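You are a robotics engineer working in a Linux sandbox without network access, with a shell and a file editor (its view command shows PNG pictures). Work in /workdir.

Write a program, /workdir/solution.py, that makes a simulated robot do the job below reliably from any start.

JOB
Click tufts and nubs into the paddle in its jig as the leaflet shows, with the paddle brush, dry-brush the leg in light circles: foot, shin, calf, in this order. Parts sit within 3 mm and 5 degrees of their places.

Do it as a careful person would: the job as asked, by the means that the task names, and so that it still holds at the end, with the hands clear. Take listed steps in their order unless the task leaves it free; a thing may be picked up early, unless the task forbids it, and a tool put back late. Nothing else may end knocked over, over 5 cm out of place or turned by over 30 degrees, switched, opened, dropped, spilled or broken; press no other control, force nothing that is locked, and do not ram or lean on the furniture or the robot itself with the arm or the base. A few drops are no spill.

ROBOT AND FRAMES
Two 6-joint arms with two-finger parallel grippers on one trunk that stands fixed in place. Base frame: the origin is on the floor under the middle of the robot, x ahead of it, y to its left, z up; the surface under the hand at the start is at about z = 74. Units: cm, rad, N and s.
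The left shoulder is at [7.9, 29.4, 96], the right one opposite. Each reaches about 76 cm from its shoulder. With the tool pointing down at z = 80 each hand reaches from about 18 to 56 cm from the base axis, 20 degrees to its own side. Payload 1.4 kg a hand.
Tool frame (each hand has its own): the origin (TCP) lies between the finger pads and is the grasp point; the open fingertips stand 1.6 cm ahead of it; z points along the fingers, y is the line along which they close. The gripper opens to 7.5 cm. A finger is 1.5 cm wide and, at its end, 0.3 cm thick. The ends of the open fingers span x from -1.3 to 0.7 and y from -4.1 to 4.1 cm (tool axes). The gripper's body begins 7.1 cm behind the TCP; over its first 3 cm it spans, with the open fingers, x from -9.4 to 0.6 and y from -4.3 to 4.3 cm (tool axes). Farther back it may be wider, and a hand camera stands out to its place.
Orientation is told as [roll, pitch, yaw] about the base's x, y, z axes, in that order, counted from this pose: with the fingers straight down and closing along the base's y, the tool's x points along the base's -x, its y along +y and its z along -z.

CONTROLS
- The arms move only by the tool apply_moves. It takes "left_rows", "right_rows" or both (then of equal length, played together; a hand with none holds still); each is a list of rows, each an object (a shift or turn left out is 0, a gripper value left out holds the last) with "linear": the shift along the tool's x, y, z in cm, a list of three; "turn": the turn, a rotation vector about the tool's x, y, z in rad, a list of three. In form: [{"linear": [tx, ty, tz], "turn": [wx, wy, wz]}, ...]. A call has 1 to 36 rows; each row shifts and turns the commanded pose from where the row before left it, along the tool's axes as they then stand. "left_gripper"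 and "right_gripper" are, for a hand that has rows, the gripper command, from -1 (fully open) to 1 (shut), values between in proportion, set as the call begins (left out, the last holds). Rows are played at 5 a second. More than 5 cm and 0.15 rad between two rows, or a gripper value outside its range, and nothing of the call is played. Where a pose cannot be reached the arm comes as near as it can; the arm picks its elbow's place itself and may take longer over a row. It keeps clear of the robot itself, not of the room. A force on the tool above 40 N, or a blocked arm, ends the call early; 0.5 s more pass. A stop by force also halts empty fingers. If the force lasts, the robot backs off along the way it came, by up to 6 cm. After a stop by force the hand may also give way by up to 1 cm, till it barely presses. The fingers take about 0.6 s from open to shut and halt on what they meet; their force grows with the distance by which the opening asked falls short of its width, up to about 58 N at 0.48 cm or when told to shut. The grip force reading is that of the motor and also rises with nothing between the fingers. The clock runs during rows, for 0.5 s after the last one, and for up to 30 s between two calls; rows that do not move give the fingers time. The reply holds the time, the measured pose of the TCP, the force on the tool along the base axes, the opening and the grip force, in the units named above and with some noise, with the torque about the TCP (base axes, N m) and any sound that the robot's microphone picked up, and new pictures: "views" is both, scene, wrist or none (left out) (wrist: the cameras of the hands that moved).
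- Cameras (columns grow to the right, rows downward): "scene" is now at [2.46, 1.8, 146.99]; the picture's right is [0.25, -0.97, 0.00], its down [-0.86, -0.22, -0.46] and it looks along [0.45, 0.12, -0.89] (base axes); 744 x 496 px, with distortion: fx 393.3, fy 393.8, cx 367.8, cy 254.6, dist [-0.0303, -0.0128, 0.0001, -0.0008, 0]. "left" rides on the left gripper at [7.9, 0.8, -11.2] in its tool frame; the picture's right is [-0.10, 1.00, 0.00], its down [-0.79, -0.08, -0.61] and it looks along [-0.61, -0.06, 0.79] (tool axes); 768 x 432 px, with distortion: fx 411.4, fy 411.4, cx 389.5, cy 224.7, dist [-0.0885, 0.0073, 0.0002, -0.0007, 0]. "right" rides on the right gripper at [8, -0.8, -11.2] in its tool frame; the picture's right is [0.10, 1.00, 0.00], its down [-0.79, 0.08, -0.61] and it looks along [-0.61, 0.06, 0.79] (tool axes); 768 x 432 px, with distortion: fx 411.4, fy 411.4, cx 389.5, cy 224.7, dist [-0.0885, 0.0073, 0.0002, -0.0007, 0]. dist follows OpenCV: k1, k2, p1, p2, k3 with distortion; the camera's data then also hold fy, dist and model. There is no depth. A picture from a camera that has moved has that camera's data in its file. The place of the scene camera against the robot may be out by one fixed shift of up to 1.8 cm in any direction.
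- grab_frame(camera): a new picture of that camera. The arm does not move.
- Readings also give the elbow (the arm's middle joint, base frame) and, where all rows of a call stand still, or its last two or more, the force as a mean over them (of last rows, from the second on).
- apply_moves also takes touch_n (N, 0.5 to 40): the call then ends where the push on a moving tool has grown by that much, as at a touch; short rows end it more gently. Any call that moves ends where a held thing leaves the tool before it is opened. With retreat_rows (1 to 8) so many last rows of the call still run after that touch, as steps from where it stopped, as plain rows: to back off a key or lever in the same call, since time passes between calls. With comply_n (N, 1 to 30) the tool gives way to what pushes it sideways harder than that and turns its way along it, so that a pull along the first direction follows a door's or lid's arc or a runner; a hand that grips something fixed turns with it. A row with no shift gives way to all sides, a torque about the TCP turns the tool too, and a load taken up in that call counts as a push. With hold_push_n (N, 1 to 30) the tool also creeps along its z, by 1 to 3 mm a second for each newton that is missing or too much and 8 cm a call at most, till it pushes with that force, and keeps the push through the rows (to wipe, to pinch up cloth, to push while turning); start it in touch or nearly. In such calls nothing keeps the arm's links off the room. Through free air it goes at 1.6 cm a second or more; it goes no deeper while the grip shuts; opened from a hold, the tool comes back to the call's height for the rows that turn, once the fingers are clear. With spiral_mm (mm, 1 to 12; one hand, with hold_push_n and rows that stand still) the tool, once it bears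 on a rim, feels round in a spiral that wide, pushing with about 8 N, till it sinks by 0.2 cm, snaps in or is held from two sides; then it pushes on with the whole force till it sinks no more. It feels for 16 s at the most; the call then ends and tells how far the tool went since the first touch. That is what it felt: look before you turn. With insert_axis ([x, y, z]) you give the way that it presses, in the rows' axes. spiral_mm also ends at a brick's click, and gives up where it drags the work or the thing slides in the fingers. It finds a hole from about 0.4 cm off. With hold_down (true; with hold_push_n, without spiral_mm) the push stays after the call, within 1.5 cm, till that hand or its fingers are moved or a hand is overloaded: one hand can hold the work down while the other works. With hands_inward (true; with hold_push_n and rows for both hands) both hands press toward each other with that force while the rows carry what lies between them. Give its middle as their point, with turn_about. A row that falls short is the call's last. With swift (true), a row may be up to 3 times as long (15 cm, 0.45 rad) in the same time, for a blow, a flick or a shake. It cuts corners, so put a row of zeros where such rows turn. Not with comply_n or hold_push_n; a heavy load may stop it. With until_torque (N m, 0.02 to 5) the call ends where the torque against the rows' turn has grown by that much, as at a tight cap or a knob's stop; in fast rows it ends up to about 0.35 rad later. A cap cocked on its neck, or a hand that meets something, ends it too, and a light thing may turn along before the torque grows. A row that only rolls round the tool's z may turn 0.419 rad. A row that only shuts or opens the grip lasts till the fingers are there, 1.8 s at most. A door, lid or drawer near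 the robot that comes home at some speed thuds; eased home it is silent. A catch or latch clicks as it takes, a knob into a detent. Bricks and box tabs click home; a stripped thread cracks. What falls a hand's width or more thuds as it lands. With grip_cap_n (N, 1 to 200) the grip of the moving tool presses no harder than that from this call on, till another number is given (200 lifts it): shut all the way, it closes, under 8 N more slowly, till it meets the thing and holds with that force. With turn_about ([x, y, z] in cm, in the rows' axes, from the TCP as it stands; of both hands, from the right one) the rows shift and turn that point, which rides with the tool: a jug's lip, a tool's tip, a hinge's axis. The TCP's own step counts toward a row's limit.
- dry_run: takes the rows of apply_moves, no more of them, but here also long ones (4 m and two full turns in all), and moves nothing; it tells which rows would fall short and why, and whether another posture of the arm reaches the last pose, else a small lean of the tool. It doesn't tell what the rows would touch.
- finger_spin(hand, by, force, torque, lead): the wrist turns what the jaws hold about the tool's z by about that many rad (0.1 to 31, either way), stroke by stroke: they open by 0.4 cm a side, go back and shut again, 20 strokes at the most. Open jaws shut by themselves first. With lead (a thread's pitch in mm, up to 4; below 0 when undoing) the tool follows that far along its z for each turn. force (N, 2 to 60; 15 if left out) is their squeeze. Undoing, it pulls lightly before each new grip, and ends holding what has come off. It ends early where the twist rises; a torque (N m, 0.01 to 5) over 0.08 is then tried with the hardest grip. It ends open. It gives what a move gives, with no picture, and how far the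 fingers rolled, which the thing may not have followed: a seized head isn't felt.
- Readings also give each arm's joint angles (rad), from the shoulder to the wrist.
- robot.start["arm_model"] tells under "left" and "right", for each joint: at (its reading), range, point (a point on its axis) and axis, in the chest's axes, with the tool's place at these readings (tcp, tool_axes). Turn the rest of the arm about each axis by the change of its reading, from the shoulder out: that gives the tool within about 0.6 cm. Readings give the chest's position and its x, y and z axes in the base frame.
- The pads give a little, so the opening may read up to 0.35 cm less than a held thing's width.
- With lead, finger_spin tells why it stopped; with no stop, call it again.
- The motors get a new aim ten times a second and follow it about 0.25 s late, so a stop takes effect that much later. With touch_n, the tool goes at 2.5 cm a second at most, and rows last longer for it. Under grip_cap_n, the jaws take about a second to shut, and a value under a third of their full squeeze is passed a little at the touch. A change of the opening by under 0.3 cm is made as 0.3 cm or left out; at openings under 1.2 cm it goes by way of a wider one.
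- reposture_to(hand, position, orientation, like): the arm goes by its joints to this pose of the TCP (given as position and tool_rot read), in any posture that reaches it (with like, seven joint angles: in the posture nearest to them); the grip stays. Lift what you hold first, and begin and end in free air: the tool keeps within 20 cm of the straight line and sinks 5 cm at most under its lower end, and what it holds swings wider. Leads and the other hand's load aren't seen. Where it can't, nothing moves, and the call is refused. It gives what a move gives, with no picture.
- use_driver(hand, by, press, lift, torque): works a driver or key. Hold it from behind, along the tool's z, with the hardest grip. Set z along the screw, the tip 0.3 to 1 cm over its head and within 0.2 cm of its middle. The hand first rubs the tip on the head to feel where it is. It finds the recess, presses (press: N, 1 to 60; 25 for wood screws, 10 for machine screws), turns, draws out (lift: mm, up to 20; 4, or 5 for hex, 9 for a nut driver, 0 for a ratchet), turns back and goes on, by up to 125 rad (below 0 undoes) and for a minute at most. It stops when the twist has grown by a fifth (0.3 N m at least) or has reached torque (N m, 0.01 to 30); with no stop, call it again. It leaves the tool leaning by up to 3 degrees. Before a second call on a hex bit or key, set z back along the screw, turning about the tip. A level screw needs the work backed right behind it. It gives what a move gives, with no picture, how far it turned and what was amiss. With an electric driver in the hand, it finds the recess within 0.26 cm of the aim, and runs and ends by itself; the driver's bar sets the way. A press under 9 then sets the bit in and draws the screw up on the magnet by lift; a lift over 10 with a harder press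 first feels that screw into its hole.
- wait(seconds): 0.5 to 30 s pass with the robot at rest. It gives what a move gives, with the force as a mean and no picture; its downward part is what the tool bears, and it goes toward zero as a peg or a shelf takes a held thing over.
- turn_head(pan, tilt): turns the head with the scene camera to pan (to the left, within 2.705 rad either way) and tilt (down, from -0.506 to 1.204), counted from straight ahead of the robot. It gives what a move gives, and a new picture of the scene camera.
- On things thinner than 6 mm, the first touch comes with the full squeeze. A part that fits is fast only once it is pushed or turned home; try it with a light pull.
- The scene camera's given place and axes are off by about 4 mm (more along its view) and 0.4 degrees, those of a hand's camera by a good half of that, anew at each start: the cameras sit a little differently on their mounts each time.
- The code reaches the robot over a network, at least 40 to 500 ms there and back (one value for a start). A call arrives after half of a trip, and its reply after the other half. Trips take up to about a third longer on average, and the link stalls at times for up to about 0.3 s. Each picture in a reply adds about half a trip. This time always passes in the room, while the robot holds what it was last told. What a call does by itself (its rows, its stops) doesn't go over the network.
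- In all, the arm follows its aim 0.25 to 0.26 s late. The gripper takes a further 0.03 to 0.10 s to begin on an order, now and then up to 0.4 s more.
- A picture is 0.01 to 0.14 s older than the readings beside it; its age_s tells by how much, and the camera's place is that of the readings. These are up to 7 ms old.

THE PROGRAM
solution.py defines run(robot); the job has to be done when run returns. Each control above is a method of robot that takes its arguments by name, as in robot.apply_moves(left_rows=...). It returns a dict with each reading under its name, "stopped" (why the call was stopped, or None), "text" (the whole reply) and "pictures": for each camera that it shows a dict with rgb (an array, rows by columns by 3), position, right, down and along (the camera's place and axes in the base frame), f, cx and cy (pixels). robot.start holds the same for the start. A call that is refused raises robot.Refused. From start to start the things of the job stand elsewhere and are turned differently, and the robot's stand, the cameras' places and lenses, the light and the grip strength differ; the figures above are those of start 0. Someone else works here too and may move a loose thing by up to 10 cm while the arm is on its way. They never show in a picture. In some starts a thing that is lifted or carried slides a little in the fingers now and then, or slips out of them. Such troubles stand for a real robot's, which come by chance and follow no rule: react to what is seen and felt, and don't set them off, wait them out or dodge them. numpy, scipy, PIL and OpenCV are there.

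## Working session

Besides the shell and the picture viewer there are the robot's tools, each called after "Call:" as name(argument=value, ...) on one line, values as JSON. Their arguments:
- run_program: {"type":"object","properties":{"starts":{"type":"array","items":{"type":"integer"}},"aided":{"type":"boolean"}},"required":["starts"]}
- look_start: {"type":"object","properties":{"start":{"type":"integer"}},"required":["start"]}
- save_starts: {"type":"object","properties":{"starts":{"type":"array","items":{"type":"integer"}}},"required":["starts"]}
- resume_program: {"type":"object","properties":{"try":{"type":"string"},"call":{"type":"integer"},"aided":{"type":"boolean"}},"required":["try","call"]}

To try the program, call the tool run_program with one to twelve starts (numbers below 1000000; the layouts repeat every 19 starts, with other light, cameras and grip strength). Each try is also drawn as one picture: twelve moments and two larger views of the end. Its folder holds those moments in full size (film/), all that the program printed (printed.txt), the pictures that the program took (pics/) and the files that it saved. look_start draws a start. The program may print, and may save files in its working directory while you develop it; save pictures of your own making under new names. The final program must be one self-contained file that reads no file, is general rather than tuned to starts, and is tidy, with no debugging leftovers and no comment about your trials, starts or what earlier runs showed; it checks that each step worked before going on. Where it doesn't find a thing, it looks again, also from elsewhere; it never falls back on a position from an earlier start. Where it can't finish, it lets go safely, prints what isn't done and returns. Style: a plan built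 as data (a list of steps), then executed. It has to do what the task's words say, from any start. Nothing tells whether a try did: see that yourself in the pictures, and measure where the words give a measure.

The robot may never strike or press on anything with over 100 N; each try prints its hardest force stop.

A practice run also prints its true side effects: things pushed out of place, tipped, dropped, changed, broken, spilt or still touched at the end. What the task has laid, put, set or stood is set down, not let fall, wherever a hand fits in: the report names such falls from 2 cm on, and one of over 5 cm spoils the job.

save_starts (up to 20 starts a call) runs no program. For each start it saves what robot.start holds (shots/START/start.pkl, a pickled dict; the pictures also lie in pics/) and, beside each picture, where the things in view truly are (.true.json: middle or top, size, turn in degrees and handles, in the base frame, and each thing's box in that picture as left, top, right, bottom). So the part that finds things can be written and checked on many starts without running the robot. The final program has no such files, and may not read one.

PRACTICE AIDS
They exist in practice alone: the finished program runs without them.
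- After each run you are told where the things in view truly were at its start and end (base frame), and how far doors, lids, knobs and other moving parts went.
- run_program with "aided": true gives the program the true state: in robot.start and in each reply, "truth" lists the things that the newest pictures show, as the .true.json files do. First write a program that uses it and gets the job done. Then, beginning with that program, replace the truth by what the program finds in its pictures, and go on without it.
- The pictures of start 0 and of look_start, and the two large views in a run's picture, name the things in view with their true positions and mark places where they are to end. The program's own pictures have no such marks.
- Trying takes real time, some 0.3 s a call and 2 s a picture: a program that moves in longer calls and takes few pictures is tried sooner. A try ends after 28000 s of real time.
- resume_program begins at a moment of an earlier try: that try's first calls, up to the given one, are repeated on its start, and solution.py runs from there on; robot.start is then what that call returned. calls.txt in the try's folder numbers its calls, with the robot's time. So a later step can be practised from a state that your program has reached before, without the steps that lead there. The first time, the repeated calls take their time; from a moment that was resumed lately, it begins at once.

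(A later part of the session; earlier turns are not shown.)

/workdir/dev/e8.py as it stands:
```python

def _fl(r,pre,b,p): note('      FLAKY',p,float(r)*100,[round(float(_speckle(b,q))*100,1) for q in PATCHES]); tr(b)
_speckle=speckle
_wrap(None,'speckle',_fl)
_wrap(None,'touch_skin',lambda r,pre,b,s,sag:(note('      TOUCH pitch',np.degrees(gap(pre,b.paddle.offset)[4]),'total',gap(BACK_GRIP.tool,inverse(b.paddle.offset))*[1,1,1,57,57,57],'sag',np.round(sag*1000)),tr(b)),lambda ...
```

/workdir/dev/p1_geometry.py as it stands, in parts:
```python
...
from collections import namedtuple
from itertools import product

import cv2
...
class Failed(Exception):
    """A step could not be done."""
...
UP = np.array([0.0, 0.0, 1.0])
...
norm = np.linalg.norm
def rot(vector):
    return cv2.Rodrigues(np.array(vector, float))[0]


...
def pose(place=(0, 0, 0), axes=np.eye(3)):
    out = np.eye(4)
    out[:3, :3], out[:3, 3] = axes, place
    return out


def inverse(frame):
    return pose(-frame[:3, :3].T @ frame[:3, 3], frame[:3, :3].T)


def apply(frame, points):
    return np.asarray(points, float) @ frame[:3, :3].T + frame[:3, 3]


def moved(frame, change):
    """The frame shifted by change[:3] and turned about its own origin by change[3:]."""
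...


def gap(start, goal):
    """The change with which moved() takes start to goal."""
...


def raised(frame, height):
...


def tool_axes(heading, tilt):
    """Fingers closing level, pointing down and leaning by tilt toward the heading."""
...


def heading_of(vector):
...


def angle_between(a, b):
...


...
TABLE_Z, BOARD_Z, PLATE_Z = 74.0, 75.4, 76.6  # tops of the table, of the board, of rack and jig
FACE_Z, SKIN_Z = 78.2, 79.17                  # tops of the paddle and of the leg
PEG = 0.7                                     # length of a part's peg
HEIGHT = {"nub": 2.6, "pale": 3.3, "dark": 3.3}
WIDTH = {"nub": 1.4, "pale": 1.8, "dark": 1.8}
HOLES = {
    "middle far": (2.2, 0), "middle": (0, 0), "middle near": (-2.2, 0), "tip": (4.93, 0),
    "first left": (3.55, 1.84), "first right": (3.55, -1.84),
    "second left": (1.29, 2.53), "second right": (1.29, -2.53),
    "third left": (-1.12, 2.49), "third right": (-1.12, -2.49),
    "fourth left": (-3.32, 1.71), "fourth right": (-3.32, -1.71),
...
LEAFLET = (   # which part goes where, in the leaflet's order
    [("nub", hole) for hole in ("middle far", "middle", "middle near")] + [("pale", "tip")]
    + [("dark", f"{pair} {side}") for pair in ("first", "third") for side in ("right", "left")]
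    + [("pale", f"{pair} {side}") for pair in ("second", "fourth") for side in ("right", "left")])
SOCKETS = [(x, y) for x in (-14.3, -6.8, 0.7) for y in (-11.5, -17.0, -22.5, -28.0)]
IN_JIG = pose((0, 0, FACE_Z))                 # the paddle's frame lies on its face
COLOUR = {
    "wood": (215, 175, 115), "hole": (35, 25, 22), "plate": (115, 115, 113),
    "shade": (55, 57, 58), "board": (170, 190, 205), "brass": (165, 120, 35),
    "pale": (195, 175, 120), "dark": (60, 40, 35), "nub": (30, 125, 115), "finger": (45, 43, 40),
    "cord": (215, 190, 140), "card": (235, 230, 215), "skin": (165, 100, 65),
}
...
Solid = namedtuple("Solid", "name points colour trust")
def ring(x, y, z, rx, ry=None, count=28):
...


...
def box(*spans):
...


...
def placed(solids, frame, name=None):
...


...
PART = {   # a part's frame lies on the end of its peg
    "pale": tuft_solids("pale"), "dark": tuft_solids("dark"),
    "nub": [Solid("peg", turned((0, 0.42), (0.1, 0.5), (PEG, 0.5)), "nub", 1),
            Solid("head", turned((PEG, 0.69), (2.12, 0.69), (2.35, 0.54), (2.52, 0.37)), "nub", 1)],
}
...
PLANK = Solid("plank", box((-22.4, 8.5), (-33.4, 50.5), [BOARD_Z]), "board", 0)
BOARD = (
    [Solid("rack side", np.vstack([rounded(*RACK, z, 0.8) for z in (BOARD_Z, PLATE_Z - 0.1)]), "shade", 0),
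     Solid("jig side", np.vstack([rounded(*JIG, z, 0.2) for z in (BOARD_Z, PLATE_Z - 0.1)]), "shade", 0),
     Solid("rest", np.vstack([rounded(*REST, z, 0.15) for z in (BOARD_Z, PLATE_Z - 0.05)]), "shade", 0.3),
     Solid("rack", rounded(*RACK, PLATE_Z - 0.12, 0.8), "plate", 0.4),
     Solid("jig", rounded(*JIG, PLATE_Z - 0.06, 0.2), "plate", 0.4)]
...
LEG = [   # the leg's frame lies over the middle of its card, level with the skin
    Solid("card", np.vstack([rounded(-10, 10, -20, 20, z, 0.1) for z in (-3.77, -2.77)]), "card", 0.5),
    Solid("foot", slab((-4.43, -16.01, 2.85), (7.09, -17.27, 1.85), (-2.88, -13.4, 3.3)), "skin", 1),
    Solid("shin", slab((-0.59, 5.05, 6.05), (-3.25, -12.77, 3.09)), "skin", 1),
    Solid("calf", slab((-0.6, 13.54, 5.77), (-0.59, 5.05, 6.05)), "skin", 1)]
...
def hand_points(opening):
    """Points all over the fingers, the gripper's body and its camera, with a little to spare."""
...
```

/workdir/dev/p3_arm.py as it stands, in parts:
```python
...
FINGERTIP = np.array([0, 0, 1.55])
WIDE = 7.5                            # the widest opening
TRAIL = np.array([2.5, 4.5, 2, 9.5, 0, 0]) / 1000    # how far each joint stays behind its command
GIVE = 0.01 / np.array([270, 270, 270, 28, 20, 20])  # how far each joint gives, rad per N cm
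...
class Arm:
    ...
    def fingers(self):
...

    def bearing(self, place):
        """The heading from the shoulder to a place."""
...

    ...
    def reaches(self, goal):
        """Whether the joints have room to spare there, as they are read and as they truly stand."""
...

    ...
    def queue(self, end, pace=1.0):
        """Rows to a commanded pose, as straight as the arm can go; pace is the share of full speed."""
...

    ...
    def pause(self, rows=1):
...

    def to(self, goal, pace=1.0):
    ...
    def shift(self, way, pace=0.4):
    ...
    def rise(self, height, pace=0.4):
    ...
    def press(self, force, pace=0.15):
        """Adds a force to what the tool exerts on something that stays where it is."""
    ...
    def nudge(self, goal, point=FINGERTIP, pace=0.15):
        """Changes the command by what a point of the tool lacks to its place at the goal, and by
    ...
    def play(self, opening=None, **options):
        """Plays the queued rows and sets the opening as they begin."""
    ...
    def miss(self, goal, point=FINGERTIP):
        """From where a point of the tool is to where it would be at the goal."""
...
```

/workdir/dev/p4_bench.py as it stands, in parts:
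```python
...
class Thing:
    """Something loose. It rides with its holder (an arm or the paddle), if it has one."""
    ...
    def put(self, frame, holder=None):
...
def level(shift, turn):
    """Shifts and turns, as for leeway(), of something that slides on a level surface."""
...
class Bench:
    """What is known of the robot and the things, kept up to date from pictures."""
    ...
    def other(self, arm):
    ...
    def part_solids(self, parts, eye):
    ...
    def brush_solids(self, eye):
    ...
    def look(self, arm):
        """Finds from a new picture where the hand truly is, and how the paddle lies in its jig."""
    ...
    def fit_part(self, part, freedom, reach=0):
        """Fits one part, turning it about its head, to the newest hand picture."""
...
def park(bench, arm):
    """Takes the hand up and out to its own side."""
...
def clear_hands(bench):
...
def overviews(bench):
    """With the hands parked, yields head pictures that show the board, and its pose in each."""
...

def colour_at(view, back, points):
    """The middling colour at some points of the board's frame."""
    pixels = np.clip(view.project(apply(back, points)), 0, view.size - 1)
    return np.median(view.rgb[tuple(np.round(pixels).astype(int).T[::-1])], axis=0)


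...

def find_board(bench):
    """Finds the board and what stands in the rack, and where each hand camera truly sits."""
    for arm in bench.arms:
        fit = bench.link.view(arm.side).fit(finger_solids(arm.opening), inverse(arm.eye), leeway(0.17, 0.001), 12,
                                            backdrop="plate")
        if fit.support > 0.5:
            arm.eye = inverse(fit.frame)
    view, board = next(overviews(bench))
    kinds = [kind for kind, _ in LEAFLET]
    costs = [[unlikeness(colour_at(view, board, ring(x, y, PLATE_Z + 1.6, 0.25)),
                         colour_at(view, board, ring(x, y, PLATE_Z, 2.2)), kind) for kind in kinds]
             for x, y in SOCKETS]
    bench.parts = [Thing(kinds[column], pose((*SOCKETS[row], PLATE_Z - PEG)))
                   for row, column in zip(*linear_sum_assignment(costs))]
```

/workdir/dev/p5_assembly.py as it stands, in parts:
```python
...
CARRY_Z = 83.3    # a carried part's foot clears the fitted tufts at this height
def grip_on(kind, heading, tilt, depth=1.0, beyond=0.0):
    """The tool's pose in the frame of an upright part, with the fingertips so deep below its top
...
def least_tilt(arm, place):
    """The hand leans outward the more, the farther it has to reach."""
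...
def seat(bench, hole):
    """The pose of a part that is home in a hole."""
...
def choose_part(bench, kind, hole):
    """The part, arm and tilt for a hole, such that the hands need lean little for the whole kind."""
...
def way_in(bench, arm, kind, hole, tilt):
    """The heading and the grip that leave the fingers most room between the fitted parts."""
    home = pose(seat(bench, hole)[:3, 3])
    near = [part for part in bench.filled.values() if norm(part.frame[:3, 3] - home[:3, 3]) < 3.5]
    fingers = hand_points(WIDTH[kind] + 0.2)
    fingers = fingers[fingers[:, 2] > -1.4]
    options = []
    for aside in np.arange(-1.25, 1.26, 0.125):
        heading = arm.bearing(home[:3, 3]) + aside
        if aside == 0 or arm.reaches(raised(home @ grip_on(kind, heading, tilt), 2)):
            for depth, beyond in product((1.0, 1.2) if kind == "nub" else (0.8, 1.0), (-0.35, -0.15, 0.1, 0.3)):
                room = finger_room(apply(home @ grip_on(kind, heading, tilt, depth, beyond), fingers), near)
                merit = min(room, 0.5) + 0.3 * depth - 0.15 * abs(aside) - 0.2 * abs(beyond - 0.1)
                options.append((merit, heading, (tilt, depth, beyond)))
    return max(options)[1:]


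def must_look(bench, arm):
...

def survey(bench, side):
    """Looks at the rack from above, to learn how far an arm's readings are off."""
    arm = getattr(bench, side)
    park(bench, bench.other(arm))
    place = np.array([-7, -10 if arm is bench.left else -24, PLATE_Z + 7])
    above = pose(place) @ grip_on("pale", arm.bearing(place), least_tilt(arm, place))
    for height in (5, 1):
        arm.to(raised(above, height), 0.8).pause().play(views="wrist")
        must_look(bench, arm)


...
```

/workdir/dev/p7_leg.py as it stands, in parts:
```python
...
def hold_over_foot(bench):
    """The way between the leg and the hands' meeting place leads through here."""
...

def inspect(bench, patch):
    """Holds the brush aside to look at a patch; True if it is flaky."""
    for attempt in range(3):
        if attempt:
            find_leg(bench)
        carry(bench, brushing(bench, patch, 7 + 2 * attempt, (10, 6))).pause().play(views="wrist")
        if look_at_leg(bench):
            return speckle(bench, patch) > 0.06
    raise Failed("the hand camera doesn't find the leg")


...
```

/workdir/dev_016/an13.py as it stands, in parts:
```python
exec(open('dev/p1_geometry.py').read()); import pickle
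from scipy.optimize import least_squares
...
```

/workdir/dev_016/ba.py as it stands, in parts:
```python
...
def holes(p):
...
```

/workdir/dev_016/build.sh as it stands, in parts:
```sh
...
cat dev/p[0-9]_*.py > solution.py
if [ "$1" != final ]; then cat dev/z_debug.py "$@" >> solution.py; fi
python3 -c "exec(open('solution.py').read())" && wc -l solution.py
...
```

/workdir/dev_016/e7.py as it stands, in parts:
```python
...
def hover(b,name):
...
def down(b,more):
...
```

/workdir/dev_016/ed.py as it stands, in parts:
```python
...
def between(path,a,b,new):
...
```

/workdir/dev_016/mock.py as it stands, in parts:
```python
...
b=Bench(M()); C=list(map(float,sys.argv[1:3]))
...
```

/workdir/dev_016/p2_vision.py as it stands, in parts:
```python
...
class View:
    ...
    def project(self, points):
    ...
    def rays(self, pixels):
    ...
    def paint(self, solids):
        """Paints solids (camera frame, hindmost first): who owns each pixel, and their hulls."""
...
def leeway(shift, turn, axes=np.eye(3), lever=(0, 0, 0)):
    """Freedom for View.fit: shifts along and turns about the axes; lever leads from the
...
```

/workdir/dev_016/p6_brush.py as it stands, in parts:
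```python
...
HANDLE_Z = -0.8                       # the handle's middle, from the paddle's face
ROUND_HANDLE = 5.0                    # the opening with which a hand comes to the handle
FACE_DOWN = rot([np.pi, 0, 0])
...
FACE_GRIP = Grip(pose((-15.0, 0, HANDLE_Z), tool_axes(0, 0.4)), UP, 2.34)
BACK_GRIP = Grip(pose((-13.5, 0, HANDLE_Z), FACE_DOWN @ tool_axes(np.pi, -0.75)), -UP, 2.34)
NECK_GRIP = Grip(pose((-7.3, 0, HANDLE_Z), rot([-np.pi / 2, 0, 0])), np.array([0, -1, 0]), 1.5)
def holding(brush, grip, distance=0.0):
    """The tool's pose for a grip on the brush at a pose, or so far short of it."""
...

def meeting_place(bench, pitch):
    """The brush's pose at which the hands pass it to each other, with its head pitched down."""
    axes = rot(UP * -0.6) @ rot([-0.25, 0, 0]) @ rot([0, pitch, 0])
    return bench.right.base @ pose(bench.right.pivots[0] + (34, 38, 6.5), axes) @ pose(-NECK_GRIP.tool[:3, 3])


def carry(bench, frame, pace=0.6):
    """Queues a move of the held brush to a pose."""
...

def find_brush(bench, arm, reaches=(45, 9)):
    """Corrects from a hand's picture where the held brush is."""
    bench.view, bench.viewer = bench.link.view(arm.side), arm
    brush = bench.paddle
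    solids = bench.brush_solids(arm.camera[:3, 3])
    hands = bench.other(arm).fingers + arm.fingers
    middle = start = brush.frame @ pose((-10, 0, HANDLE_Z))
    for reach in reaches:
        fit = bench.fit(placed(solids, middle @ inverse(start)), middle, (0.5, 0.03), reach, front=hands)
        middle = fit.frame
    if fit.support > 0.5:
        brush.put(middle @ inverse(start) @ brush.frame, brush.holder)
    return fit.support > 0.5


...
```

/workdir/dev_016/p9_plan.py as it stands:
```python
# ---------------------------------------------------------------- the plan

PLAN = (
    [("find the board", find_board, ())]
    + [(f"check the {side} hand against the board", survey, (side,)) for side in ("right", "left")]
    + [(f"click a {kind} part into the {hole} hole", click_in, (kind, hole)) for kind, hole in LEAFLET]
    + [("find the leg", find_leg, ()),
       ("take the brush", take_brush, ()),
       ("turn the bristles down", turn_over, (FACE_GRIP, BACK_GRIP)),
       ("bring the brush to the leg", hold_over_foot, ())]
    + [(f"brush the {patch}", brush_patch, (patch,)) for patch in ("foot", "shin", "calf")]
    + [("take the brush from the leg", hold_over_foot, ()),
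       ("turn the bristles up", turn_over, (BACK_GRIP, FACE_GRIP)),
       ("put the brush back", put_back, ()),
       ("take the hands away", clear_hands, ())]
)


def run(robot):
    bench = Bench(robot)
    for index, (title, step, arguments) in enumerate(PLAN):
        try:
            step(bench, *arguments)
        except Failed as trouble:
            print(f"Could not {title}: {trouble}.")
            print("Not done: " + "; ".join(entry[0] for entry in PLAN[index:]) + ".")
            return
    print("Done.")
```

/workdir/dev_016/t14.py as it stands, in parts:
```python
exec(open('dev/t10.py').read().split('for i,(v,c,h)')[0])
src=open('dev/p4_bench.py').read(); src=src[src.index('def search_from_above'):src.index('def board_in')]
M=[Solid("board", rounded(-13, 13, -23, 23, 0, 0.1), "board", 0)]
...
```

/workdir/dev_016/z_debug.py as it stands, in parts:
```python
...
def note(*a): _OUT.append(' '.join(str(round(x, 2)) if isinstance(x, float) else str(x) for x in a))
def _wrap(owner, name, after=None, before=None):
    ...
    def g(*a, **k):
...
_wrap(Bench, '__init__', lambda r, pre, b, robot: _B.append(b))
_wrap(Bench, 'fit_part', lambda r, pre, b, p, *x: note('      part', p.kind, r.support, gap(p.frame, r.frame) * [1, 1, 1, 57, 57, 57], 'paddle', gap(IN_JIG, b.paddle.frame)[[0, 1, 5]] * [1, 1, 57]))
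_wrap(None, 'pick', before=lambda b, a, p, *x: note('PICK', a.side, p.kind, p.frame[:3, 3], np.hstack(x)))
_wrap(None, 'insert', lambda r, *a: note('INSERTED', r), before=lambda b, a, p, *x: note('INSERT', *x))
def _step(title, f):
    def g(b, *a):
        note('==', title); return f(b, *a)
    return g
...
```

```bash
cd /workdir; python3 - <<'E'
import sys; sys.path.insert(0,'dev'); from ed import *
sub('p5_assembly.py','merit = min(room, 0.5) + 0.3 * depth - 0.15 * abs(aside) - 0.2 * abs(beyond - 0.1)','merit = min(3 * room, room + 0.4, 0.9) + 0.3 * depth - 0.15 * abs(aside) - 0.2 * abs(beyond - 0.1)')
between('p5_assembly.py','def survey(bench, side):',None,'''def hover(bench, arm, place, heights):
    """Looks at a place from some heights above it."""
    park(bench, bench.other(arm))
    for height in heights:
        spot = np.array([*place[:2], PLATE_Z + height])
        goal = pose(spot) @ grip_on("pale", arm.bearing(spot), min(least_tilt(arm, spot), 0.8))
        arm.to(goal, 0.8).pause().play(views="wrist")
        must_look(bench, arm)


def survey(bench, side):
    """Looks at the rack from above, to learn how far an arm's readings are off."""
    hover(bench, getattr(bench, side), (-7, -10 if side == "left" else -24), (12, 8))


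def pick(bench, arm, part, goal, width, wander=0.06):
    """Grips a part with the tool at a goal and queues its lifting. Between the closing
    fingers the part may wander by about so much."""
    above = raised(goal, CARRY_Z - part.frame[2, 3])
    if bench.viewer is not arm:
        park(bench, bench.other(arm))
        arm.to(above).pause().play(views="wrist")
        must_look(bench, arm)
    arm.to(above, 0.8).to(raised(goal, 2.3), 0.3).pause().play(width + 1.6, views="wrist")
    must_look(bench, arm)
    fit = bench.fit_part(part, level(2 * wander, 0), 6)
    if fit.support < 0.3:
        raise Failed("the part is not where it was")
    goal = pose(gap(part.frame, fit.frame)[:3]) @ goal
    part.put(fit.frame)
    for attempt in range(4):
        arm.nudge(goal).play(views="wrist")
        must_look(bench, arm)
        if norm(arm.miss(goal) @ goal[:3, :3] * (1, 0.7, 0.8)) < 0.16 + 0.04 * attempt:
            break
    arm.pause(2).play(0, views="wrist")
    must_look(bench, arm)
    if abs(arm.opening + 0.2 - width) > 0.4:
        raise Failed("the fingers missed the part")
    part.put(bench.fit_part(part, (np.array([wander, wander, 0.01]), wander / 2), 50 * wander).frame, arm)
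    arm.rise(1, 0.12).rise(CARRY_Z - part.frame[2, 3] - 0.5).pause()


def check_held(bench, part):
    """Looks whether the part has slid in the fingers."""
    arm = part.holder
    if arm.opening < EMPTY:
        raise Failed("the part slipped out")
    lever = part.frame[:3, 3] - apply(arm.frame, FINGERTIP - (0, 0, 0.5))
    sight = part.frame[:3, 3] - arm.camera[:3, 3]
    across = arm.frame[:3, 1]
    upward = np.cross(sight, across) / norm(sight)
    axes = np.array([upward, across, np.cross(upward, across)]).T
    fit = bench.fit_part(part, (np.array([0.1, 0.05, 0.005]), np.array([0.02, 0.005, 0.02]), axes, lever), 9)
    if fit.support > (0.33 if part.kind == "nub" else 0.5):
        part.put(fit.frame, arm)


def lower_peg(bench, part, home, rim):
    """Guides the held part's peg into a hole with its rim at some height; home() is the tool's
    pose once it is in. Where the peg lands on the rim, the next aim allows for how it drifted."""
    arm, foot = part.holder, UP * PEG / 2

    def lower(height, aside, pace=0.15):
        """Returns how far beside the hole the peg then is."""
        arm.nudge(pose(aside + UP * height) @ home(), apply(part.offset, foot), pace).play(views="wrist")
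        must_look(bench, arm)
        if height > PEG:
            check_held(bench, part)
        return -arm.miss(home(), apply(part.offset, foot)) * (1, 1, 0)

    arm.to(raised(home(), CARRY_Z - rim + PEG), 0.8).pause().to(raised(home(), 3.4), 0.25).pause().play(views="wrist")
    must_look(bench, arm)
    check_held(bench, part)
    drift = np.zeros(3)
    for farther in (0, 0, 0.15, -0.15, 0.3):
        aside = -0.7 * drift - farther * arm.frame[:3, 0] * (1, 1, 0)
        lower(1.7, aside)
        for attempt, height in enumerate((1.25, 1.15, 1.1, 1.05, 1.05, 1.05)):
            start = lower(height, aside)
            if norm(start - aside) < 0.08 + 0.015 * attempt:
                break
        drift = lower(-0.2, aside, 0.07) - start
        if apply(part.frame, PART[part.kind][0].points)[:, 2].min() < rim - 0.18:
            return
    raise Failed("the peg doesn't find its hole")


def over_hole(bench, part, hole, heading):
    """The tool pose that holds the part upright in its seat."""
    axis = part.offset[:3, 2]
    axes = tool_axes(heading, np.arctan2(-axis[0], -axis[2]))
    axes = rot(np.cross(axes @ axis, UP)) @ axes
    return pose(seat(bench, hole)[:3, 3] - axes @ part.offset[:3, 3], axes)


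def press_down(bench, arm, clicks):
    """Presses, harder and with a wiggle if need be, till so many parts have clicked; then eases off."""
    at_rest = arm.read
    for force, wiggle in ((14, 0), (5, 3), (4, 5)):
        if bench.link.clicks < clicks:
            arm.press(-UP * np.clip(30 - arm.push, 0, force), 0.08)
            for way in np.array([(1, 0, 0), (-2, 0, 0), (1, 1, 0), (0, -2, 0), (0, 1, 0)])[:5 * wiggle]:
                arm.press(wiggle * way, 0.3)
            arm.pause().play()
    arm.queue(at_rest, 0.3).play()


def insert(bench, kind, hole):
    """Takes a part from the rack and presses it into its hole."""
    part, arm, tilt = choose_part(bench, kind, hole)
    heading, grip = way_in(bench, arm, kind, hole, tilt)
    place = part.frame[:3, 3]
    try:
        pick(bench, arm, part, pose(place) @ grip_on(kind, arm.bearing(place), *grip), WIDTH[kind])
        lower_peg(bench, part, lambda: over_hole(bench, part, hole, heading), FACE_Z)
        press_down(bench, arm, len(bench.filled) + 1)
    except Failed:
        if bench.link.clicks <= len(bench.filled):
            part.astray = True
            raise
    note_fitted(bench, part, hole)
    arm.play(WIDTH[kind] + 0.3)
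    arm.rise(1.5, 0.15).rise(4).pause().play(views="wrist")
    must_look(bench, arm)


def note_fitted(bench, part, hole):
    part.put(seat(bench, hole), bench.paddle)
    bench.filled[hole] = part


def press_home(bench, part):
    """Presses on top of a part that stands in its hole, with the corner of the shut fingers."""
    place, corner = part.frame[:3, 3], FINGERTIP + (0.55, 0, 0)
    arm = min(bench.arms, key=lambda a: least_tilt(a, place))
    axes = tool_axes(arm.bearing(place), least_tilt(arm, place))

    def goal(height):
        return pose(apply(part.frame, UP * (HEIGHT[part.kind] + height)) - axes @ corner, axes)

    hover(bench, arm, place, [7])
    arm.to(goal(2), 0.3).pause().play(0, views="wrist")
    for height in (0.8, 0.5, -0.2):
        must_look(bench, arm)
        arm.nudge(goal(height), corner, 0.1).play(views="wrist")
    press_down(bench, arm, bench.link.clicks + 1)
    arm.rise(4).play()
    arm.play(WIDE / 2)


def click_in(bench, kind, hole):
    if not bench.in_jig:
        put_back(bench)
    for part in [p for p in bench.parts if p.astray]:
        stand_up(bench, part)
        if norm(gap(part.frame, seat(bench, hole))[:3]) < 0.5:
            note_fitted(bench, part, hole)
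    if hole not in bench.filled:
        insert(bench, kind, hole)
    newest_first = list(bench.filled.values())[::-1]
    for part in newest_first[:1] + newest_first:
        if bench.link.clicks < len(bench.filled):
            press_home(bench, part)
    if bench.link.clicks < len(bench.filled):
        raise Failed("a part doesn't click home")
''')
between('p6_brush.py','def find_brush(',None,'''def find_brush(bench, arm, reaches=(45, 9), freedom=(0.5, 0.03)):
    """Corrects from a hand's picture where the brush is; returns how well it was seen."""
    bench.view, bench.viewer = bench.link.view(arm.side), arm
    brush = bench.paddle
    solids = bench.brush_solids(arm.camera[:3, 3])
    hands = bench.other(arm).fingers + arm.fingers
    middle = start = brush.frame @ pose((-10, 0, HANDLE_Z))
    for reach in reaches:
        fit = bench.fit(placed(solids, middle @ inverse(start)), middle, freedom, reach, front=hands)
        middle = fit.frame
    if fit.support > 0.5:
        brush.put(middle @ inverse(start) @ brush.frame, brush.holder)
    return fit.support > 0.5


def close_on_handle(bench, arm, grip):
    """Grips the handle; then the hand that held it before lets go."""
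    brush, giver = bench.paddle, bench.paddle.holder
    arm.pause(2).play(0)
    if abs(arm.opening - grip.width) > 0.35:
        raise Failed(f"the {arm.side} hand missed the handle")
    along_pads = gap(pose(), inverse(arm.frame) @ holding(brush.frame, grip)) * (1, 0, 1, 0, 1, 0)
    brush.put(arm.frame @ moved(pose(), along_pads) @ inverse(grip.tool), arm)
    brush.astray, bench.grip = False, grip
    if giver:
        giver.play(ROUND_HANDLE)


def take_brush(bench):
    """Takes the brush up from where it lies, as deep between the fingers as there is room."""
    arm, brush = bench.left, bench.paddle

    def goal():
        relief = Relief(scenery(bench, brush))
        tools = [raised(brush.frame @ FACE_GRIP.tool, height) for height in np.arange(0, 1.5, 0.1)]
        return next((tool for tool in tools if relief.clears(raised(tool, -0.1), ROUND_HANDLE)), tools[-1])

    if brush.astray:
        find_stray_brush(bench)
    if brush.frame[2, 2] < 0.7 or not arm.reaches(goal()):
        raise Failed("the brush lies so that the hand can't take it")
    park(bench, bench.right)
    for height, pace in ((8, 0.8), (3, 0.4)):
        arm.to(raised(goal(), height), pace).pause().play(ROUND_HANDLE, views="wrist")
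        must_look(bench, arm)
        if brush.astray:
            find_brush(bench, arm, (21, 6))
    arm.nudge(goal()).play(views="wrist")
    bench.look(arm)
    close_on_handle(bench, arm, FACE_GRIP)
    arm.rise(2, 0.15).rise(3).pause().play(views="wrist")
    bench.look(arm)
    find_brush(bench, arm, (12, 6))


def take_over(bench, arm, grip, distance):
    """A hand comes from a distance to the brush, as its camera shows it, and takes it from the other."""
    brush = bench.paddle
    arm.to(holding(brush.frame, grip, distance), 0.5).pause().play(ROUND_HANDLE, views="wrist")
    if not find_brush(bench, arm):
        raise Failed(f"the {arm.side} hand's camera doesn't find the brush")
    for _ in range(3):
        arm.nudge(holding(brush.frame, grip), pace=0.3).play(views="wrist")
        find_brush(bench, arm, (9,))
        if norm(arm.miss(holding(brush.frame, grip))) < 0.4:
            break
    close_on_handle(bench, arm, grip)


def hold_brush(bench, grip):
    """Gets the brush into the left hand with a grip. To turn it over, the right hand takes it
    by its neck and swings it round for the left to grip anew."""
    left, right, brush = bench.left, bench.right, bench.paddle
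    if not brush.holder:
        take_brush(bench)
    if bench.grip is grip:
        return
    if brush.holder is left:
        old = bench.grip
        if old is BACK_GRIP:
            hold_over_foot(bench)
        left.rise(8, 0.8)
        carry(bench, meeting_place(bench, old)).pause().play()
        right.to(holding(brush.frame, NECK_GRIP, 16))
        take_over(bench, right, NECK_GRIP, 6)
        left.to(holding(brush.frame, old, 4), 0.4).pause()
    left.to(holding(meeting_place(bench, FACE_GRIP) @ pose((-10, 0, 0)), FACE_GRIP, 3), 0.7).play(ROUND_HANDLE)
    carry(bench, meeting_place(bench, grip)).pause().play()
    find_brush(bench, left)
    take_over(bench, left, grip, 4)
    right.to(holding(brush.frame, NECK_GRIP, 5), 0.4).to(holding(brush.frame, NECK_GRIP, 16)).play()
    park(bench, right)
    if grip is BACK_GRIP:
        hold_over_foot(bench)


def lies_in_jig(brush):
    change = gap(IN_JIG, brush.frame)
    return norm(change[:3]) < 0.55 and norm(change[3:5]) < 0.06


def put_back(bench):
    """Lays the brush into its jig. Low down it hides the jig, so the last bit goes by the readings."""
    arm, brush = bench.left, bench.paddle
    hold_brush(bench, FACE_GRIP)
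    for height in (10, 4):
        carry(bench, raised(IN_JIG, height)).pause().play(views="wrist")
        must_look(bench, arm)
        find_brush(bench, arm, (21, 6))
    for height in (1.5, -0.1):
        arm.nudge(raised(IN_JIG, height) @ inverse(brush.offset), brush.offset[:3, 3]).play()
    brush.put(IN_JIG)
    brush.astray = True
    arm.play(ROUND_HANDLE)
    arm.rise(5).to(holding(IN_JIG @ pose((9, 0, 0)), FACE_GRIP, 11), 0.7).pause().play(views="wrist")
    must_look(bench, arm)
    if not (find_brush(bench, arm, (21, 6)) and lies_in_jig(brush)):
        raise Failed("the brush doesn't lie flat in its jig")
    brush.put(IN_JIG)
    brush.astray = False
''')
sub('p6_brush.py','; returns how well it was seen."""','; False if it isn\'t seen."""')
sub('p6_brush.py','''def meeting_place(bench, pitch):
    """The brush's pose at which the hands pass it to each other, with its head pitched down."""
    axes = rot(UP * -0.6) @ rot([-0.25, 0, 0]) @ rot([0, pitch, 0])''','''def meeting_place(bench, grip):
    """The brush's pose at which the hands pass it to each other: flat, or hanging for the back grip."""
    axes = rot(UP * -0.6) @ rot([-0.25, 0, 0]) @ rot([0, 1.8 * (grip is BACK_GRIP), 0])''')
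sub('p3_arm.py','''WIDE = 7.5                            # the widest opening
''','''WIDE, EMPTY = 7.5, 0.6                # the widest opening, and one that holds nothing
''')
sub('p7_leg.py','''    inspect(bench, patch)
    for force''','''    hold_brush(bench, BACK_GRIP)
    inspect(bench, patch)
    for force''')
open('dev/p8_mishaps.py','w').write('''

# ---------------------------------------------------------------- after a mishap

TILTS = (-0.6, -0.45, -0.3, -0.15, 0.1, 0.3, 0.45, 0.55, 0.65)
CELLS = [(x, y) for x in (-10.55, -3.05) for y in (-25.25, -19.75, -14.25)]   # between the sockets
SURROUNDS = [Solid("table", box((-40, 10), (-39, 51), [TABLE_Z]), "board", 0),
             Solid("leaflet", box((10.5, 30), (-60, 60), [110]), "card", 0)]


class Relief:
    """The heights of some solids as a map. Away from the board, clutter is assumed."""
    PITCH, CORNER, SHAPE = 0.15, (-45, -60), np.array([500, 850])

    def __init__(self, solids):
        self.heights = np.full(self.SHAPE, TABLE_Z + 7, np.float32)
        for solid in sorted(SURROUNDS + solids, key=lambda s: s.points[:, 2].max()):
            cv2.fillConvexPoly(self.heights, cv2.convexHull(self.cells(solid.points)[:, ::-1].copy()),
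                               float(solid.points[:, 2].max()))

    def cells(self, points):
        return np.clip((points[:, :2] - self.CORNER) / self.PITCH, 0, self.SHAPE - 1).astype(np.int32)

    def gaps(self, points):
        return points[:, 2] - self.heights[tuple(self.cells(points).T)]

    def clears(self, tool, opening):
        return self.gaps(apply(tool, hand_points(opening))).min() > 0


def scenery(bench, without, eye=UP * 200):
    """The solids of all that is known to lie on the table, but for one thing."""
    loose = [part for part in bench.parts if not part.holder and part is not without]
    brush = bench.brush_solids(eye) if bench.in_jig and without is not bench.paddle else []
    return [PLANK] + placed(LEG, bench.leg) + BOARD + bench.part_solids(loose, eye) + brush


def sightings(bench, view, camera, thing, colour, radius):
    """The likeliest places for a thing: blobs of its colour that the known things don't explain."""
    eye, known = camera[:3, 3], scenery(bench, thing, camera[:3, 3])
    relief, owners = Relief(known), view.paint(placed(known, inverse(camera)))[0]
    seen, expected = tone(view.rgb), tone([COLOUR[s.colour] for s in known + [PLANK]])[owners]
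    seen -= np.median((seen - expected)[owners < len(known)], axis=0)
    evidence = np.maximum(0, np.minimum(unlike(seen - expected), 0.6) - unlike(seen - tone(COLOUR[colour])))
    size = 0.7 * radius * view.focal[0] / norm(eye - thing.frame[:3, 3])
    blobs = cv2.GaussianBlur(evidence, (0, 0), size) - cv2.GaussianBlur(evidence, (0, 0), 2.5 * size)
    found = []
    for _ in range(20):
        _, strength, _, pixel = cv2.minMaxLoc(blobs)
        cv2.circle(blobs, pixel, int(4 * size), 0, -1)
        ray = camera[:3, :3] @ view.rays(pixel)
        points = eye + np.outer((np.arange(FACE_Z + 4, TABLE_Z, -0.05) - eye[2]) / min(ray[2], -0.05), ray)
        for place in points[np.abs(relief.gaps(points) - 0.8) < 0.04][-1:]:
            found.append((strength / (20 + norm(place - thing.frame[:3, 3])), place))
    return [place for _, place in sorted(found, key=lambda entry: -entry[0])[:3]]


def free_seats(bench, part):
    """Where a part's foot can go: in the rack's free sockets, and in the paddle's free holes."""
    seats = [(x, y, PLATE_Z - PEG) for x, y in SOCKETS] + [seat(bench, hole)[:3, 3] for hole in HOLES]
    others = np.array([other.frame[:3, 3] for other in bench.parts if other is not part])
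    return [np.array(place) for place in seats if norm(others - place, axis=1).min() > 1]


def lying(kind, middle, heading):
    """The pose of a part on its side, with its head toward a heading."""
    return pose(middle, rot(UP * heading) @ rot([0, np.pi / 2, 0])) @ pose(-UP * HEIGHT[kind] / 2)


def find_part(bench, part):
    """Takes a hand camera to where the head camera shows something like the part, and to where it was."""
    view, board = next(overviews(bench))
    last = part.frame
    hints = sightings(bench, view, inverse(board), part, part.kind, 0.9)
    for hint in hints[:1] + [last[:3, 3]] + hints[1:]:
        arm = min(bench.arms, key=lambda a: least_tilt(a, hint + UP * 8))
        part.put(pose(hint))
        arm.play(WIDE)
        hover(bench, arm, hint, [7])
        fits = []
        for place in sightings(bench, bench.view, arm.camera, part, part.kind, 0.9):
            for heading in np.arange(0, 2 * np.pi, np.pi / 8):
                part.put(lying(part.kind, place, heading))
                fits.append(bench.fit_part(part, (np.array([0.4, 0.4, 0.05]), np.array([0.05, 0.05, 0.2])), 21))
            for free in [free for free in free_seats(bench, part) if norm(free - place) < 4]:
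                part.put(pose(free))
                fits.append(bench.fit_part(part, level(0.05, 0)))
        best = max(fits, key=lambda fit: fit.support, default=None)
        if best and best.support > 0.6:
            return part.put(best.frame)
    part.put(last)
    raise Failed("the part is not to be seen")


def grip_lying(kind, frame, quarter, tilt):
    """The tool's pose on a part that lies at a pose, and the width between the fingers. They
    close across the part, or from end to end if they are turned by an odd number of quarters."""
    axes = tool_axes(heading_of(frame[:3, 2]) + quarter * np.pi / 2, tilt)
    along, width = (HEIGHT[kind] / 2, HEIGHT[kind]) if quarter % 2 else (HEIGHT[kind] - 1, WIDTH[kind])
    tip = apply(frame, UP * along) + UP * (0.25 - WIDTH[kind] / 2 + max(0.6 * np.sin(tilt), -0.8 * np.sin(tilt)))
    return pose(tip - axes @ FINGERTIP, axes), width


def can_go(arm, relief, tool, width):
    return relief.clears(tool, width + 1.6) and arm.reaches(tool) and arm.reaches(raised(tool, 6))


def stands(bench, relief, arm, part):
    """The ways in which an arm can come to a free socket: the foot's place and the tool's axes."""
    sockets = sorted((free for free in free_seats(bench, part) if free[2] < PLATE_Z),
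                     key=lambda free: abs(norm(free - apply(arm.base, arm.pivots[0])) - 42))
    tools = [(socket, pose(socket) @ grip_on(part.kind, arm.bearing(socket) + aside, tilt))
             for aside, socket, tilt in product((0, 0.7, -0.7, 1.4, -1.4), sockets[:3], TILTS)]
    return [(socket, tool[:3, :3]) for socket, tool in tools if can_go(arm, relief, tool, WIDTH[part.kind])]


def best_stand(ways, axis):
    """The least lean of a part whose axis is given in the tool's frame, and the way that has it."""
    leans = [max(angle_between(axes @ axis, UP), 0.2) for _, axes in ways]
    return (min(leans), ways[np.argmin(leans)]) if ways else (np.pi, None)


def stow(bench, part, socket, axes):
    """Sets the held part's peg into a socket and draws the part upright in a light grip."""
    arm = part.holder

    def home():
        middle = socket + UP * (PEG / 2 + 0.8 * norm((axes @ part.offset[:3, 2])[:2]))
        return pose(middle - axes @ apply(part.offset, UP * PEG / 2), axes)

    lower_peg(bench, part, home, PLATE_Z)
    lean = part.frame[:3, 2] * (1, 1, 0)
    part.put(pose(socket))
    try:
        arm.pause(5).shift(-lean * (HEIGHT[part.kind] - 1), 0.04).pause().play(0, grip_cap_n=3)
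    finally:
        arm.play(WIDTH[part.kind] + 1.2, grip_cap_n=200)
    arm.rise(2, 0.15).rise(5).play()


def lay_down(bench, relief, part, taken_at):
    """Lays the held part on the rack, turned so that a hand can lean far toward its peg."""
    arm, kind = part.holder, part.kind
    for tilt, turn, cell in product(TILTS[:4], sorted(np.arange(-3, 3.1, 0.25), key=abs), CELLS):
        frame = lying(kind, (*cell, PLATE_Z + WIDTH[kind] / 2), heading_of(taken_at[:3, 2]) + turn)
        axes = rot(UP * turn) @ taken_at[:3, :3] @ part.offset[:3, :3].T
        tool = pose(apply(frame, UP * 1.6) - axes @ apply(part.offset, UP * 1.6), axes)
        if can_go(arm, relief, raised(tool, 0.3), arm.opening) and any(
                can_go(other, relief, *grip_lying(kind, frame, 0, tilt)) for other in bench.arms):
            break
    else:
        raise Failed("there is no place for the part")
    arm.to(raised(tool, 6), 0.6).pause().to(raised(tool, 2.5), 0.3).pause().play(views="wrist")
    for height in (1, 0):
        must_look(bench, arm)
        arm.nudge(raised(tool, height)).play(views="wrist")
    part.put(frame)
    arm.play(arm.opening + 1.2)
    arm.rise(2, 0.15).rise(5).play()


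def stand_up(bench, part):
    """Gets a stray part to stand in a socket. A hand takes it leaning one way and sets it in
    leaning the other; where there is no room for that, it first lays the part down elsewhere."""
    for _ in range(5):
        if not part.holder:
            find_part(bench, part)
            if part.frame[2, 2] > 0.9:
                part.astray = False
                return
        relief, found_at = Relief(scenery(bench, part)), part.frame
        ways = {arm: stands(bench, relief, arm, part) for arm in bench.arms}
        if not part.holder:
            options = []
            for arm, quarter, tilt in product(bench.arms, range(4), TILTS):
                tool, width = grip_lying(part.kind, part.frame, quarter, tilt)
                if can_go(arm, relief, tool, width):
                    lean = best_stand(ways[arm], part.frame[:3, 2] @ tool[:3, :3])[0]
                    options.append((lean if lean < MOST_LEAN else 1 + quarter % 2 + abs(tilt - 0.2), arm, tool, width))
            if not options:
                raise Failed("no hand gets at the part")
            _, arm, tool, width = min(options, key=lambda option: option[0])
            bench.viewer = None
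            pick(bench, arm, part, tool, width, 0.2)
        lean, way = best_stand(ways[part.holder], part.offset[:3, 2])
        if lean < MOST_LEAN + 0.15:
            stow(bench, part, *way)
        else:
            lay_down(bench, relief, part, part.frame)
    raise Failed("the part doesn't stand in a socket")


def find_stray_brush(bench):
    """Finds the brush with the head camera, then more closely with the left hand's."""
    arm, brush = bench.left, bench.paddle
    for view, board in overviews(bench):
        camera, last, fits = inverse(board), brush.frame, []
        for place, heading, side in product(sightings(bench, view, camera, brush, "wood", 3.5),
                                            np.arange(0, 2 * np.pi, np.pi / 16), (np.eye(3), FACE_DOWN)):
            brush.put(pose((*place[:2], FACE_Z), rot(UP * heading) @ side))
            solids, frame = placed(bench.brush_solids(camera[:3, 3]), inverse(brush.frame)), board @ brush.frame
            fits.append(view.fit(solids, frame, leeway(*level(2, 0.1), board[:3, :3]), 30, spacing=2.0))
        best = max(fits, key=lambda fit: fit.support, default=None)
        if best:
            brush.put(camera @ best.frame)
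            hover(bench, arm, apply(brush.frame, (-5, 0, 0)), [11])
            if find_brush(bench, arm, (45, 12, 6), (1, 0.1)):
                return
        brush.put(last)
        clear_hands(bench)


def recover(bench):
    """Takes stock: notes what has left the hands, takes them clear and finds the board anew."""
    for thing in bench.parts + [bench.paddle]:
        if thing.holder in bench.arms and thing.holder.opening < EMPTY:
            thing.put(thing.frame)
            thing.astray = True
    holders = [thing.holder for thing in bench.parts + [bench.paddle]]
    for arm in sorted(bench.arms, key=lambda a: a in holders):
        if arm not in holders and arm.opening > EMPTY:
            arm.play(arm.opening + 1)
        if arm.frame[2, 3] < CARRY_Z + 5:
            arm.rise(2, 0.15).rise(5).play()
        elif arm not in holders and norm(gap(bench.left.frame, bench.right.frame)[:3]) < 20:
            arm.shift(-8 * arm.frame[:3, 2]).play()
        park(bench, arm)
    next(overviews(bench))


def let_go(bench):
    """Sets down what the hands still hold, on the rack if nothing better works, and clears them."""
    with suppress(Failed):
        recover(bench)
        if bench.paddle.holder:
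            put_back(bench)
    for thing in [t for t in bench.parts + [bench.paddle] if t.holder in bench.arms]:
        arm = thing.holder
        with suppress(Failed):
            arm.rise(5).shift((*CELLS[1], 0) - thing.frame[:3, 3] * (1, 1, 0)).play()
            arm.rise(PLATE_Z - thing.frame[2, 3], 0.2).play(touch_n=8)
        with suppress(Failed):
            arm.play(ROUND_HANDLE)
    with suppress(Failed):
        clear_hands(bench)
''')
sub('p8_mishaps.py','''CELLS = [''','''MOST_LEAN = 0.6       # a part that leans no more than this gets its peg into a socket
CELLS = [''')
sub('p8_mishaps.py','relief, found_at = Relief(scenery(bench, part)), part.frame','relief = Relief(scenery(bench, part))')
sub('p8_mishaps.py','lay_down(bench, relief, part, part.frame)','lay_down(bench, relief, part)')
sub('p8_mishaps.py','def lay_down(bench, relief, part, taken_at):','def lay_down(bench, relief, part):')
sub('p8_mishaps.py','heading_of(taken_at[:3, 2]) + turn','heading_of(part.frame[:3, 2]) + turn')
sub('p8_mishaps.py','axes = rot(UP * turn) @ taken_at[:3, :3] @ part.offset[:3, :3].T','axes = rot(UP * turn) @ arm.frame[:3, :3]')
sub('p1_geometry.py','from itertools import product\n','from contextlib import suppress\nfrom itertools import product\n')
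between('p4_bench.py','def colour_at','def find_board','''def tone(colour):
    return np.log(np.asarray(colour, np.float32) + 15)


def unlike(change):
    """The size of a change of tone; mere brightness counts for less."""
    return norm(change - 0.6 * change.mean(-1, keepdims=True), axis=-1)


def tone_at(view, back, points):
    """The middling tone at some points of the board's frame."""
    pixels = np.clip(view.project(apply(back, points)), 0, view.size - 1)
    return tone(np.median(view.rgb[tuple(np.round(pixels).astype(int).T[::-1])], axis=0))


''')
between('p4_bench.py','''    costs = [[unlikeness''','''    bench.parts = [''','''    tones = [tone_at(view, board, ring(x, y, PLATE_Z + 1.6, 0.25)) - tone_at(view, board, ring(x, y, PLATE_Z, 2.2))
             + tone(COLOUR["plate"]) for x, y in SOCKETS]
    costs = [[unlike(seen - tone(COLOUR[kind])) for kind in kinds] for seen in tones]
''')
open('dev/p9_plan.py','w').write('''

# ---------------------------------------------------------------- the plan

ATTEMPTS = 4
PLAN = (
    [("find the board", find_board, ()), ("find the leg", find_leg, ())]
    + [(f"check the {side} hand against the board", survey, (side,)) for side in ("right", "left")]
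    + [(f"click a {kind} part into the {hole} hole", click_in, (kind, hole)) for kind, hole in LEAFLET]
    + [("see where the leg lies now", find_leg, ()),
       ("take the brush", hold_brush, (FACE_GRIP,)),
       ("turn the bristles down", hold_brush, (BACK_GRIP,))]
    + [(f"brush the {patch}", brush_patch, (patch,)) for patch in ("foot", "shin", "calf")]
    + [("turn the bristles up", hold_brush, (FACE_GRIP,)),
       ("put the brush back", put_back, ()),
       ("take the hands away", clear_hands, ())]
)


def carry_out(bench, title, step, arguments):
    """Does a step, anew after a mishap; False if it can't be done."""
    for attempt in range(ATTEMPTS):
        try:
            if attempt:
                recover(bench)
            step(bench, *arguments)
            return True
        except Failed as mishap:
            print(f"Mishap while trying to {title}: {mishap}.")
    return False


def run(robot):
    bench = Bench(robot)
    for index, entry in enumerate(PLAN):
        if not carry_out(bench, *entry):
            let_go(bench)
            print("Not done: " + "; ".join(title for title, _, _ in PLAN[index:]) + ".")
            return
    print("Done.")
''')
# debug tail
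between('z_debug.py',"_wrap(None, 'pick'","def _step",'''_wrap(None, 'pick', before=lambda b, a, p, g, *x: note('PICK', a.side, p.kind, p.frame[:3, 3], np.array([heading_of(-g[:3, 0]) - a.bearing(g[:3, 3]), -np.arcsin(g[2, 0]), *x])))
_wrap(None, 'lower_peg', before=lambda b, p, home, rim: note('INSERT', rim, home()[:3, 3], np.array([heading_of(-home()[:3, 0]) - p.holder.bearing(home()[:3, 3]), -np.arcsin(home()[2, 0])])))
for _n in ('press_home', 'stow', 'lay_down', 'recover', 'let_go', 'find_part', 'find_stray_brush', 'take_brush', 'take_over'): _wrap(None, _n, before=lambda *a, n=_n: note(n.upper()))
_wrap(None, 'sightings', lambda r, *a: note('      SIGHT', *r))
_wrap(None, 'find_part', lambda r, pre, b, p: note('      FOUND', apply(p.frame, UP * HEIGHT[p.kind] / 2), p.frame[:3, 2]))
_print = print
def print(*a): note('PRINT', *a); _print(*a)
''')
sub('z_debug.py',"lambda r, pre, b, p, *x: note('      part'","lambda r, pre, b, p, *x: sys._getframe(2).f_code.co_name == 'find_part' or note('      part'")
E
cat > dev/t22.py <<'E'
# offline: sightings in the head pictures taken after the three real slips need parked arms -> only syntax/time check here
import time
t=time.time(); b.parts=[Thing(k,pose((*s,PLATE_Z-PEG))) for (k,h),s in zip(LEAFLET,SOCKETS)]; b.filled={}
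for i in (2,5,8,11):
    p=b.parts[i]; keep=p.frame; p.astray=True; R=Relief(scenery(b,p)); W={a:stands(b,R,a,p) for a in b.arms}
    print(SOCKETS[i],[(a.side,len(w),w and round(min(-np.arcsin(x[2,0]) for s,x in w),2),w and round(max(-np.arcsin(x[2,0]) for s,x in w),2)) for a,w in W.items()],round(time.time()-t,1)); out=[]
    for h in np.arange(-3,3.1,.75):
        p.put(lying(p.kind,np.r_[SOCKETS[i],PLATE_Z+WIDTH[p.kind]/2]+rot(UP*h)[:,0]*1.5,h)); o=[]
        for a,q,tl in product(b.arms,range(4),TILTS):
            T,w=grip_lying(p.kind,p.frame,q,tl)
            if can_go(a,R,T,w): o.append((round(best_stand(W[a],p.frame[:3,2]@T[:3,:3])[0],2),a.side[0],q,tl))
        out.append((len(o),o and min(o)))
    print('   ',out); p.put(keep); p.astray=False
E
dev/build.sh dev/r0.py dev/e8.py; for c in "46.4 15.3" "56.4 20.3"; do python3 dev/mock.py $c "$(cat dev/t22.py)" | grep -v rows; done
```

```text
1670 solution.py
(-14.3, -22.5) [('left', 29, np.float64(-0.3), np.float64(0.65)), ('right', 38, np.float64(-0.6), np.float64(0.65))] 0.5
    [(27, (0.32, 'r', 2, 0.65)), (35, (0.32, 'r', 2, 0.65)), (25, (0.42, 'r', 2, 0.55)), (37, (0.47, 'r', 0, -0.45)), (24, (0.62, 'r', 0, -0.3)), (41, (0.47, 'l', 0, -0.45)), (25, (0.62, 'l', 2, 0.65)), (42, (0.32, 'r', 0, -0.6)), (26, (0.32, 'r', 2, 0.65))]
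(-6.8, -17.0) [('left', 29, np.float64(-0.3), np.float64(0.65)), ('right', 31, np.float64(-0.45), np.float64(0.65))] 4.7
    [(24, (0.47, 'r', 2, 0.65)), (36, (0.47, 'l', 0, -0.45)), (12, (0.32, 'r', 0, -0.6)), (36, (0.47, 'r', 0, -0.45)), (20, (1.02, 'l', 0, 0.1)), (37, (0.47, 'l', 0, -0.45)), (17, (0.62, 'l', 2, 0.65)), (37, (0.32, 'r', 0, -0.6)), (23, (0.47, 'r', 2, 0.65))]
(0.7, -11.5) [('left', 21, np.float64(0.1), np.float64(0.65)), ('right', 10, np.float64(0.3), np.float64(0.65))] 8.1
    [(18, (1.02, 'l', 2, 0.65)), (21, (0.47, 'l', 0, -0.45)), (14, (1.22, 'l', 0, 0.3)), (11, (1.37, 'l', 0, 0.45)), (15, (1.22, 'l', 0, 0.3)), (12, (1.37, 'l', 0, 0.45)), (20, (0.32, 'l', 0, -0.6)), (16, (1.02, 'l', 2, 0.65)), (22, (1.02, 'l', 2, 0.65))]
(0.7, -28.0) [('left', 4, np.float64(0.55), np.float64(0.65)), ('right', 24, np.float64(-0.45), np.float64(0.65))] 10.4
    [(17, (0.47, 'r', 2, 0.65)), (12, (0.57, 'r', 2, 0.55)), (15, (0.57, 'r', 2, 0.55)), (9, (1.37, 'r', 0, 0.45)), (12, (1.22, 'r', 0, 0.3)), (8, (1.37, 'r', 0, 0.45)), (8, (0.77, 'r', 0, -0.15)), (17, (0.47, 'r', 0, -0.45)), (13, (0.47, 'r', 2, 0.65))]
(-14.3, -22.5) [('left', 27, np.float64(-0.15), np.float64(0.65)), ('right', 29, np.float64(-0.3), np.float64(0.65))] 0.5
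    [(22, (0.62, 'r', 2, 0.65)), (35, (0.62, 'l', 0, -0.3)), (19, (0.47, 'r', 0, -0.45)), (30, (0.62, 'r', 0, -0.3)), (18, (1.02, 'r', 0, 0.1)), (35, (0.77, 'l', 0, -0.15)), (20, (0.77, 'l', 2, 0.65)), (40, (0.32, 'r', 0, -0.6)), (20, (0.62, 'r', 2, 0.65))]
(-6.8, -17.0) [('left', 16, np.float64(0.3), np.float64(0.65)), ('right', 9, np.float64(0.45), np.float64(0.65))] 4.3
    [(16, (1.22, 'l', 2, 0.65)), (8, (1.37, 'r', 2, 0.65)), (7, (1.22, 'l', 0, 0.3)), (7, (1.22, 'l', 0, 0.3)), (11, (1.22, 'l', 0, 0.3)), (13, (1.37, 'l', 0, 0.45)), (15, (0.32, 'l', 0, -0.6)), (15, (1.32, 'l', 2, 0.55)), (18, (1.22, 'l', 2, 0.65))]
(0.7, -11.5) [('left', 9, np.float64(0.45), np.float64(0.65)), ('right', 0, [], [])] 7.4
    [(6, (1.37, 'l', 2, 0.65)), (3, (1.57, 'l', 1, 0.45)), (5, (1.57, 'l', 1, 0.45)), (3, (1.37, 'l', 0, 0.45)), (3, (1.37, 'l', 0, 0.45)), (4, (1.57, 'l', 3, 0.45)), (3, (1.57, 'l', 3, 0.45)), (5, (1.37, 'l', 2, 0.65)), (4, (1.37, 'l', 2, 0.65))]
(0.7, -28.0) [('left', 0, [], []), ('right', 6, np.float64(0.45), np.float64(0.65))] 9.4
    [(4, (1.37, 'r', 2, 0.65)), (4, (1.47, 'r', 2, 0.55)), (3, (1.57, 'r', 1, 0.45)), (2, (1.57, 'r', 1, 0.45)), (2, (1.47, 'r', 0, 0.55)), (1, (1.47, 'r', 0, 0.55)), (0, []), (3, (1.57, 'r', 3, 0.45)), (4, (1.37, 'r', 2, 0.65))]
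```

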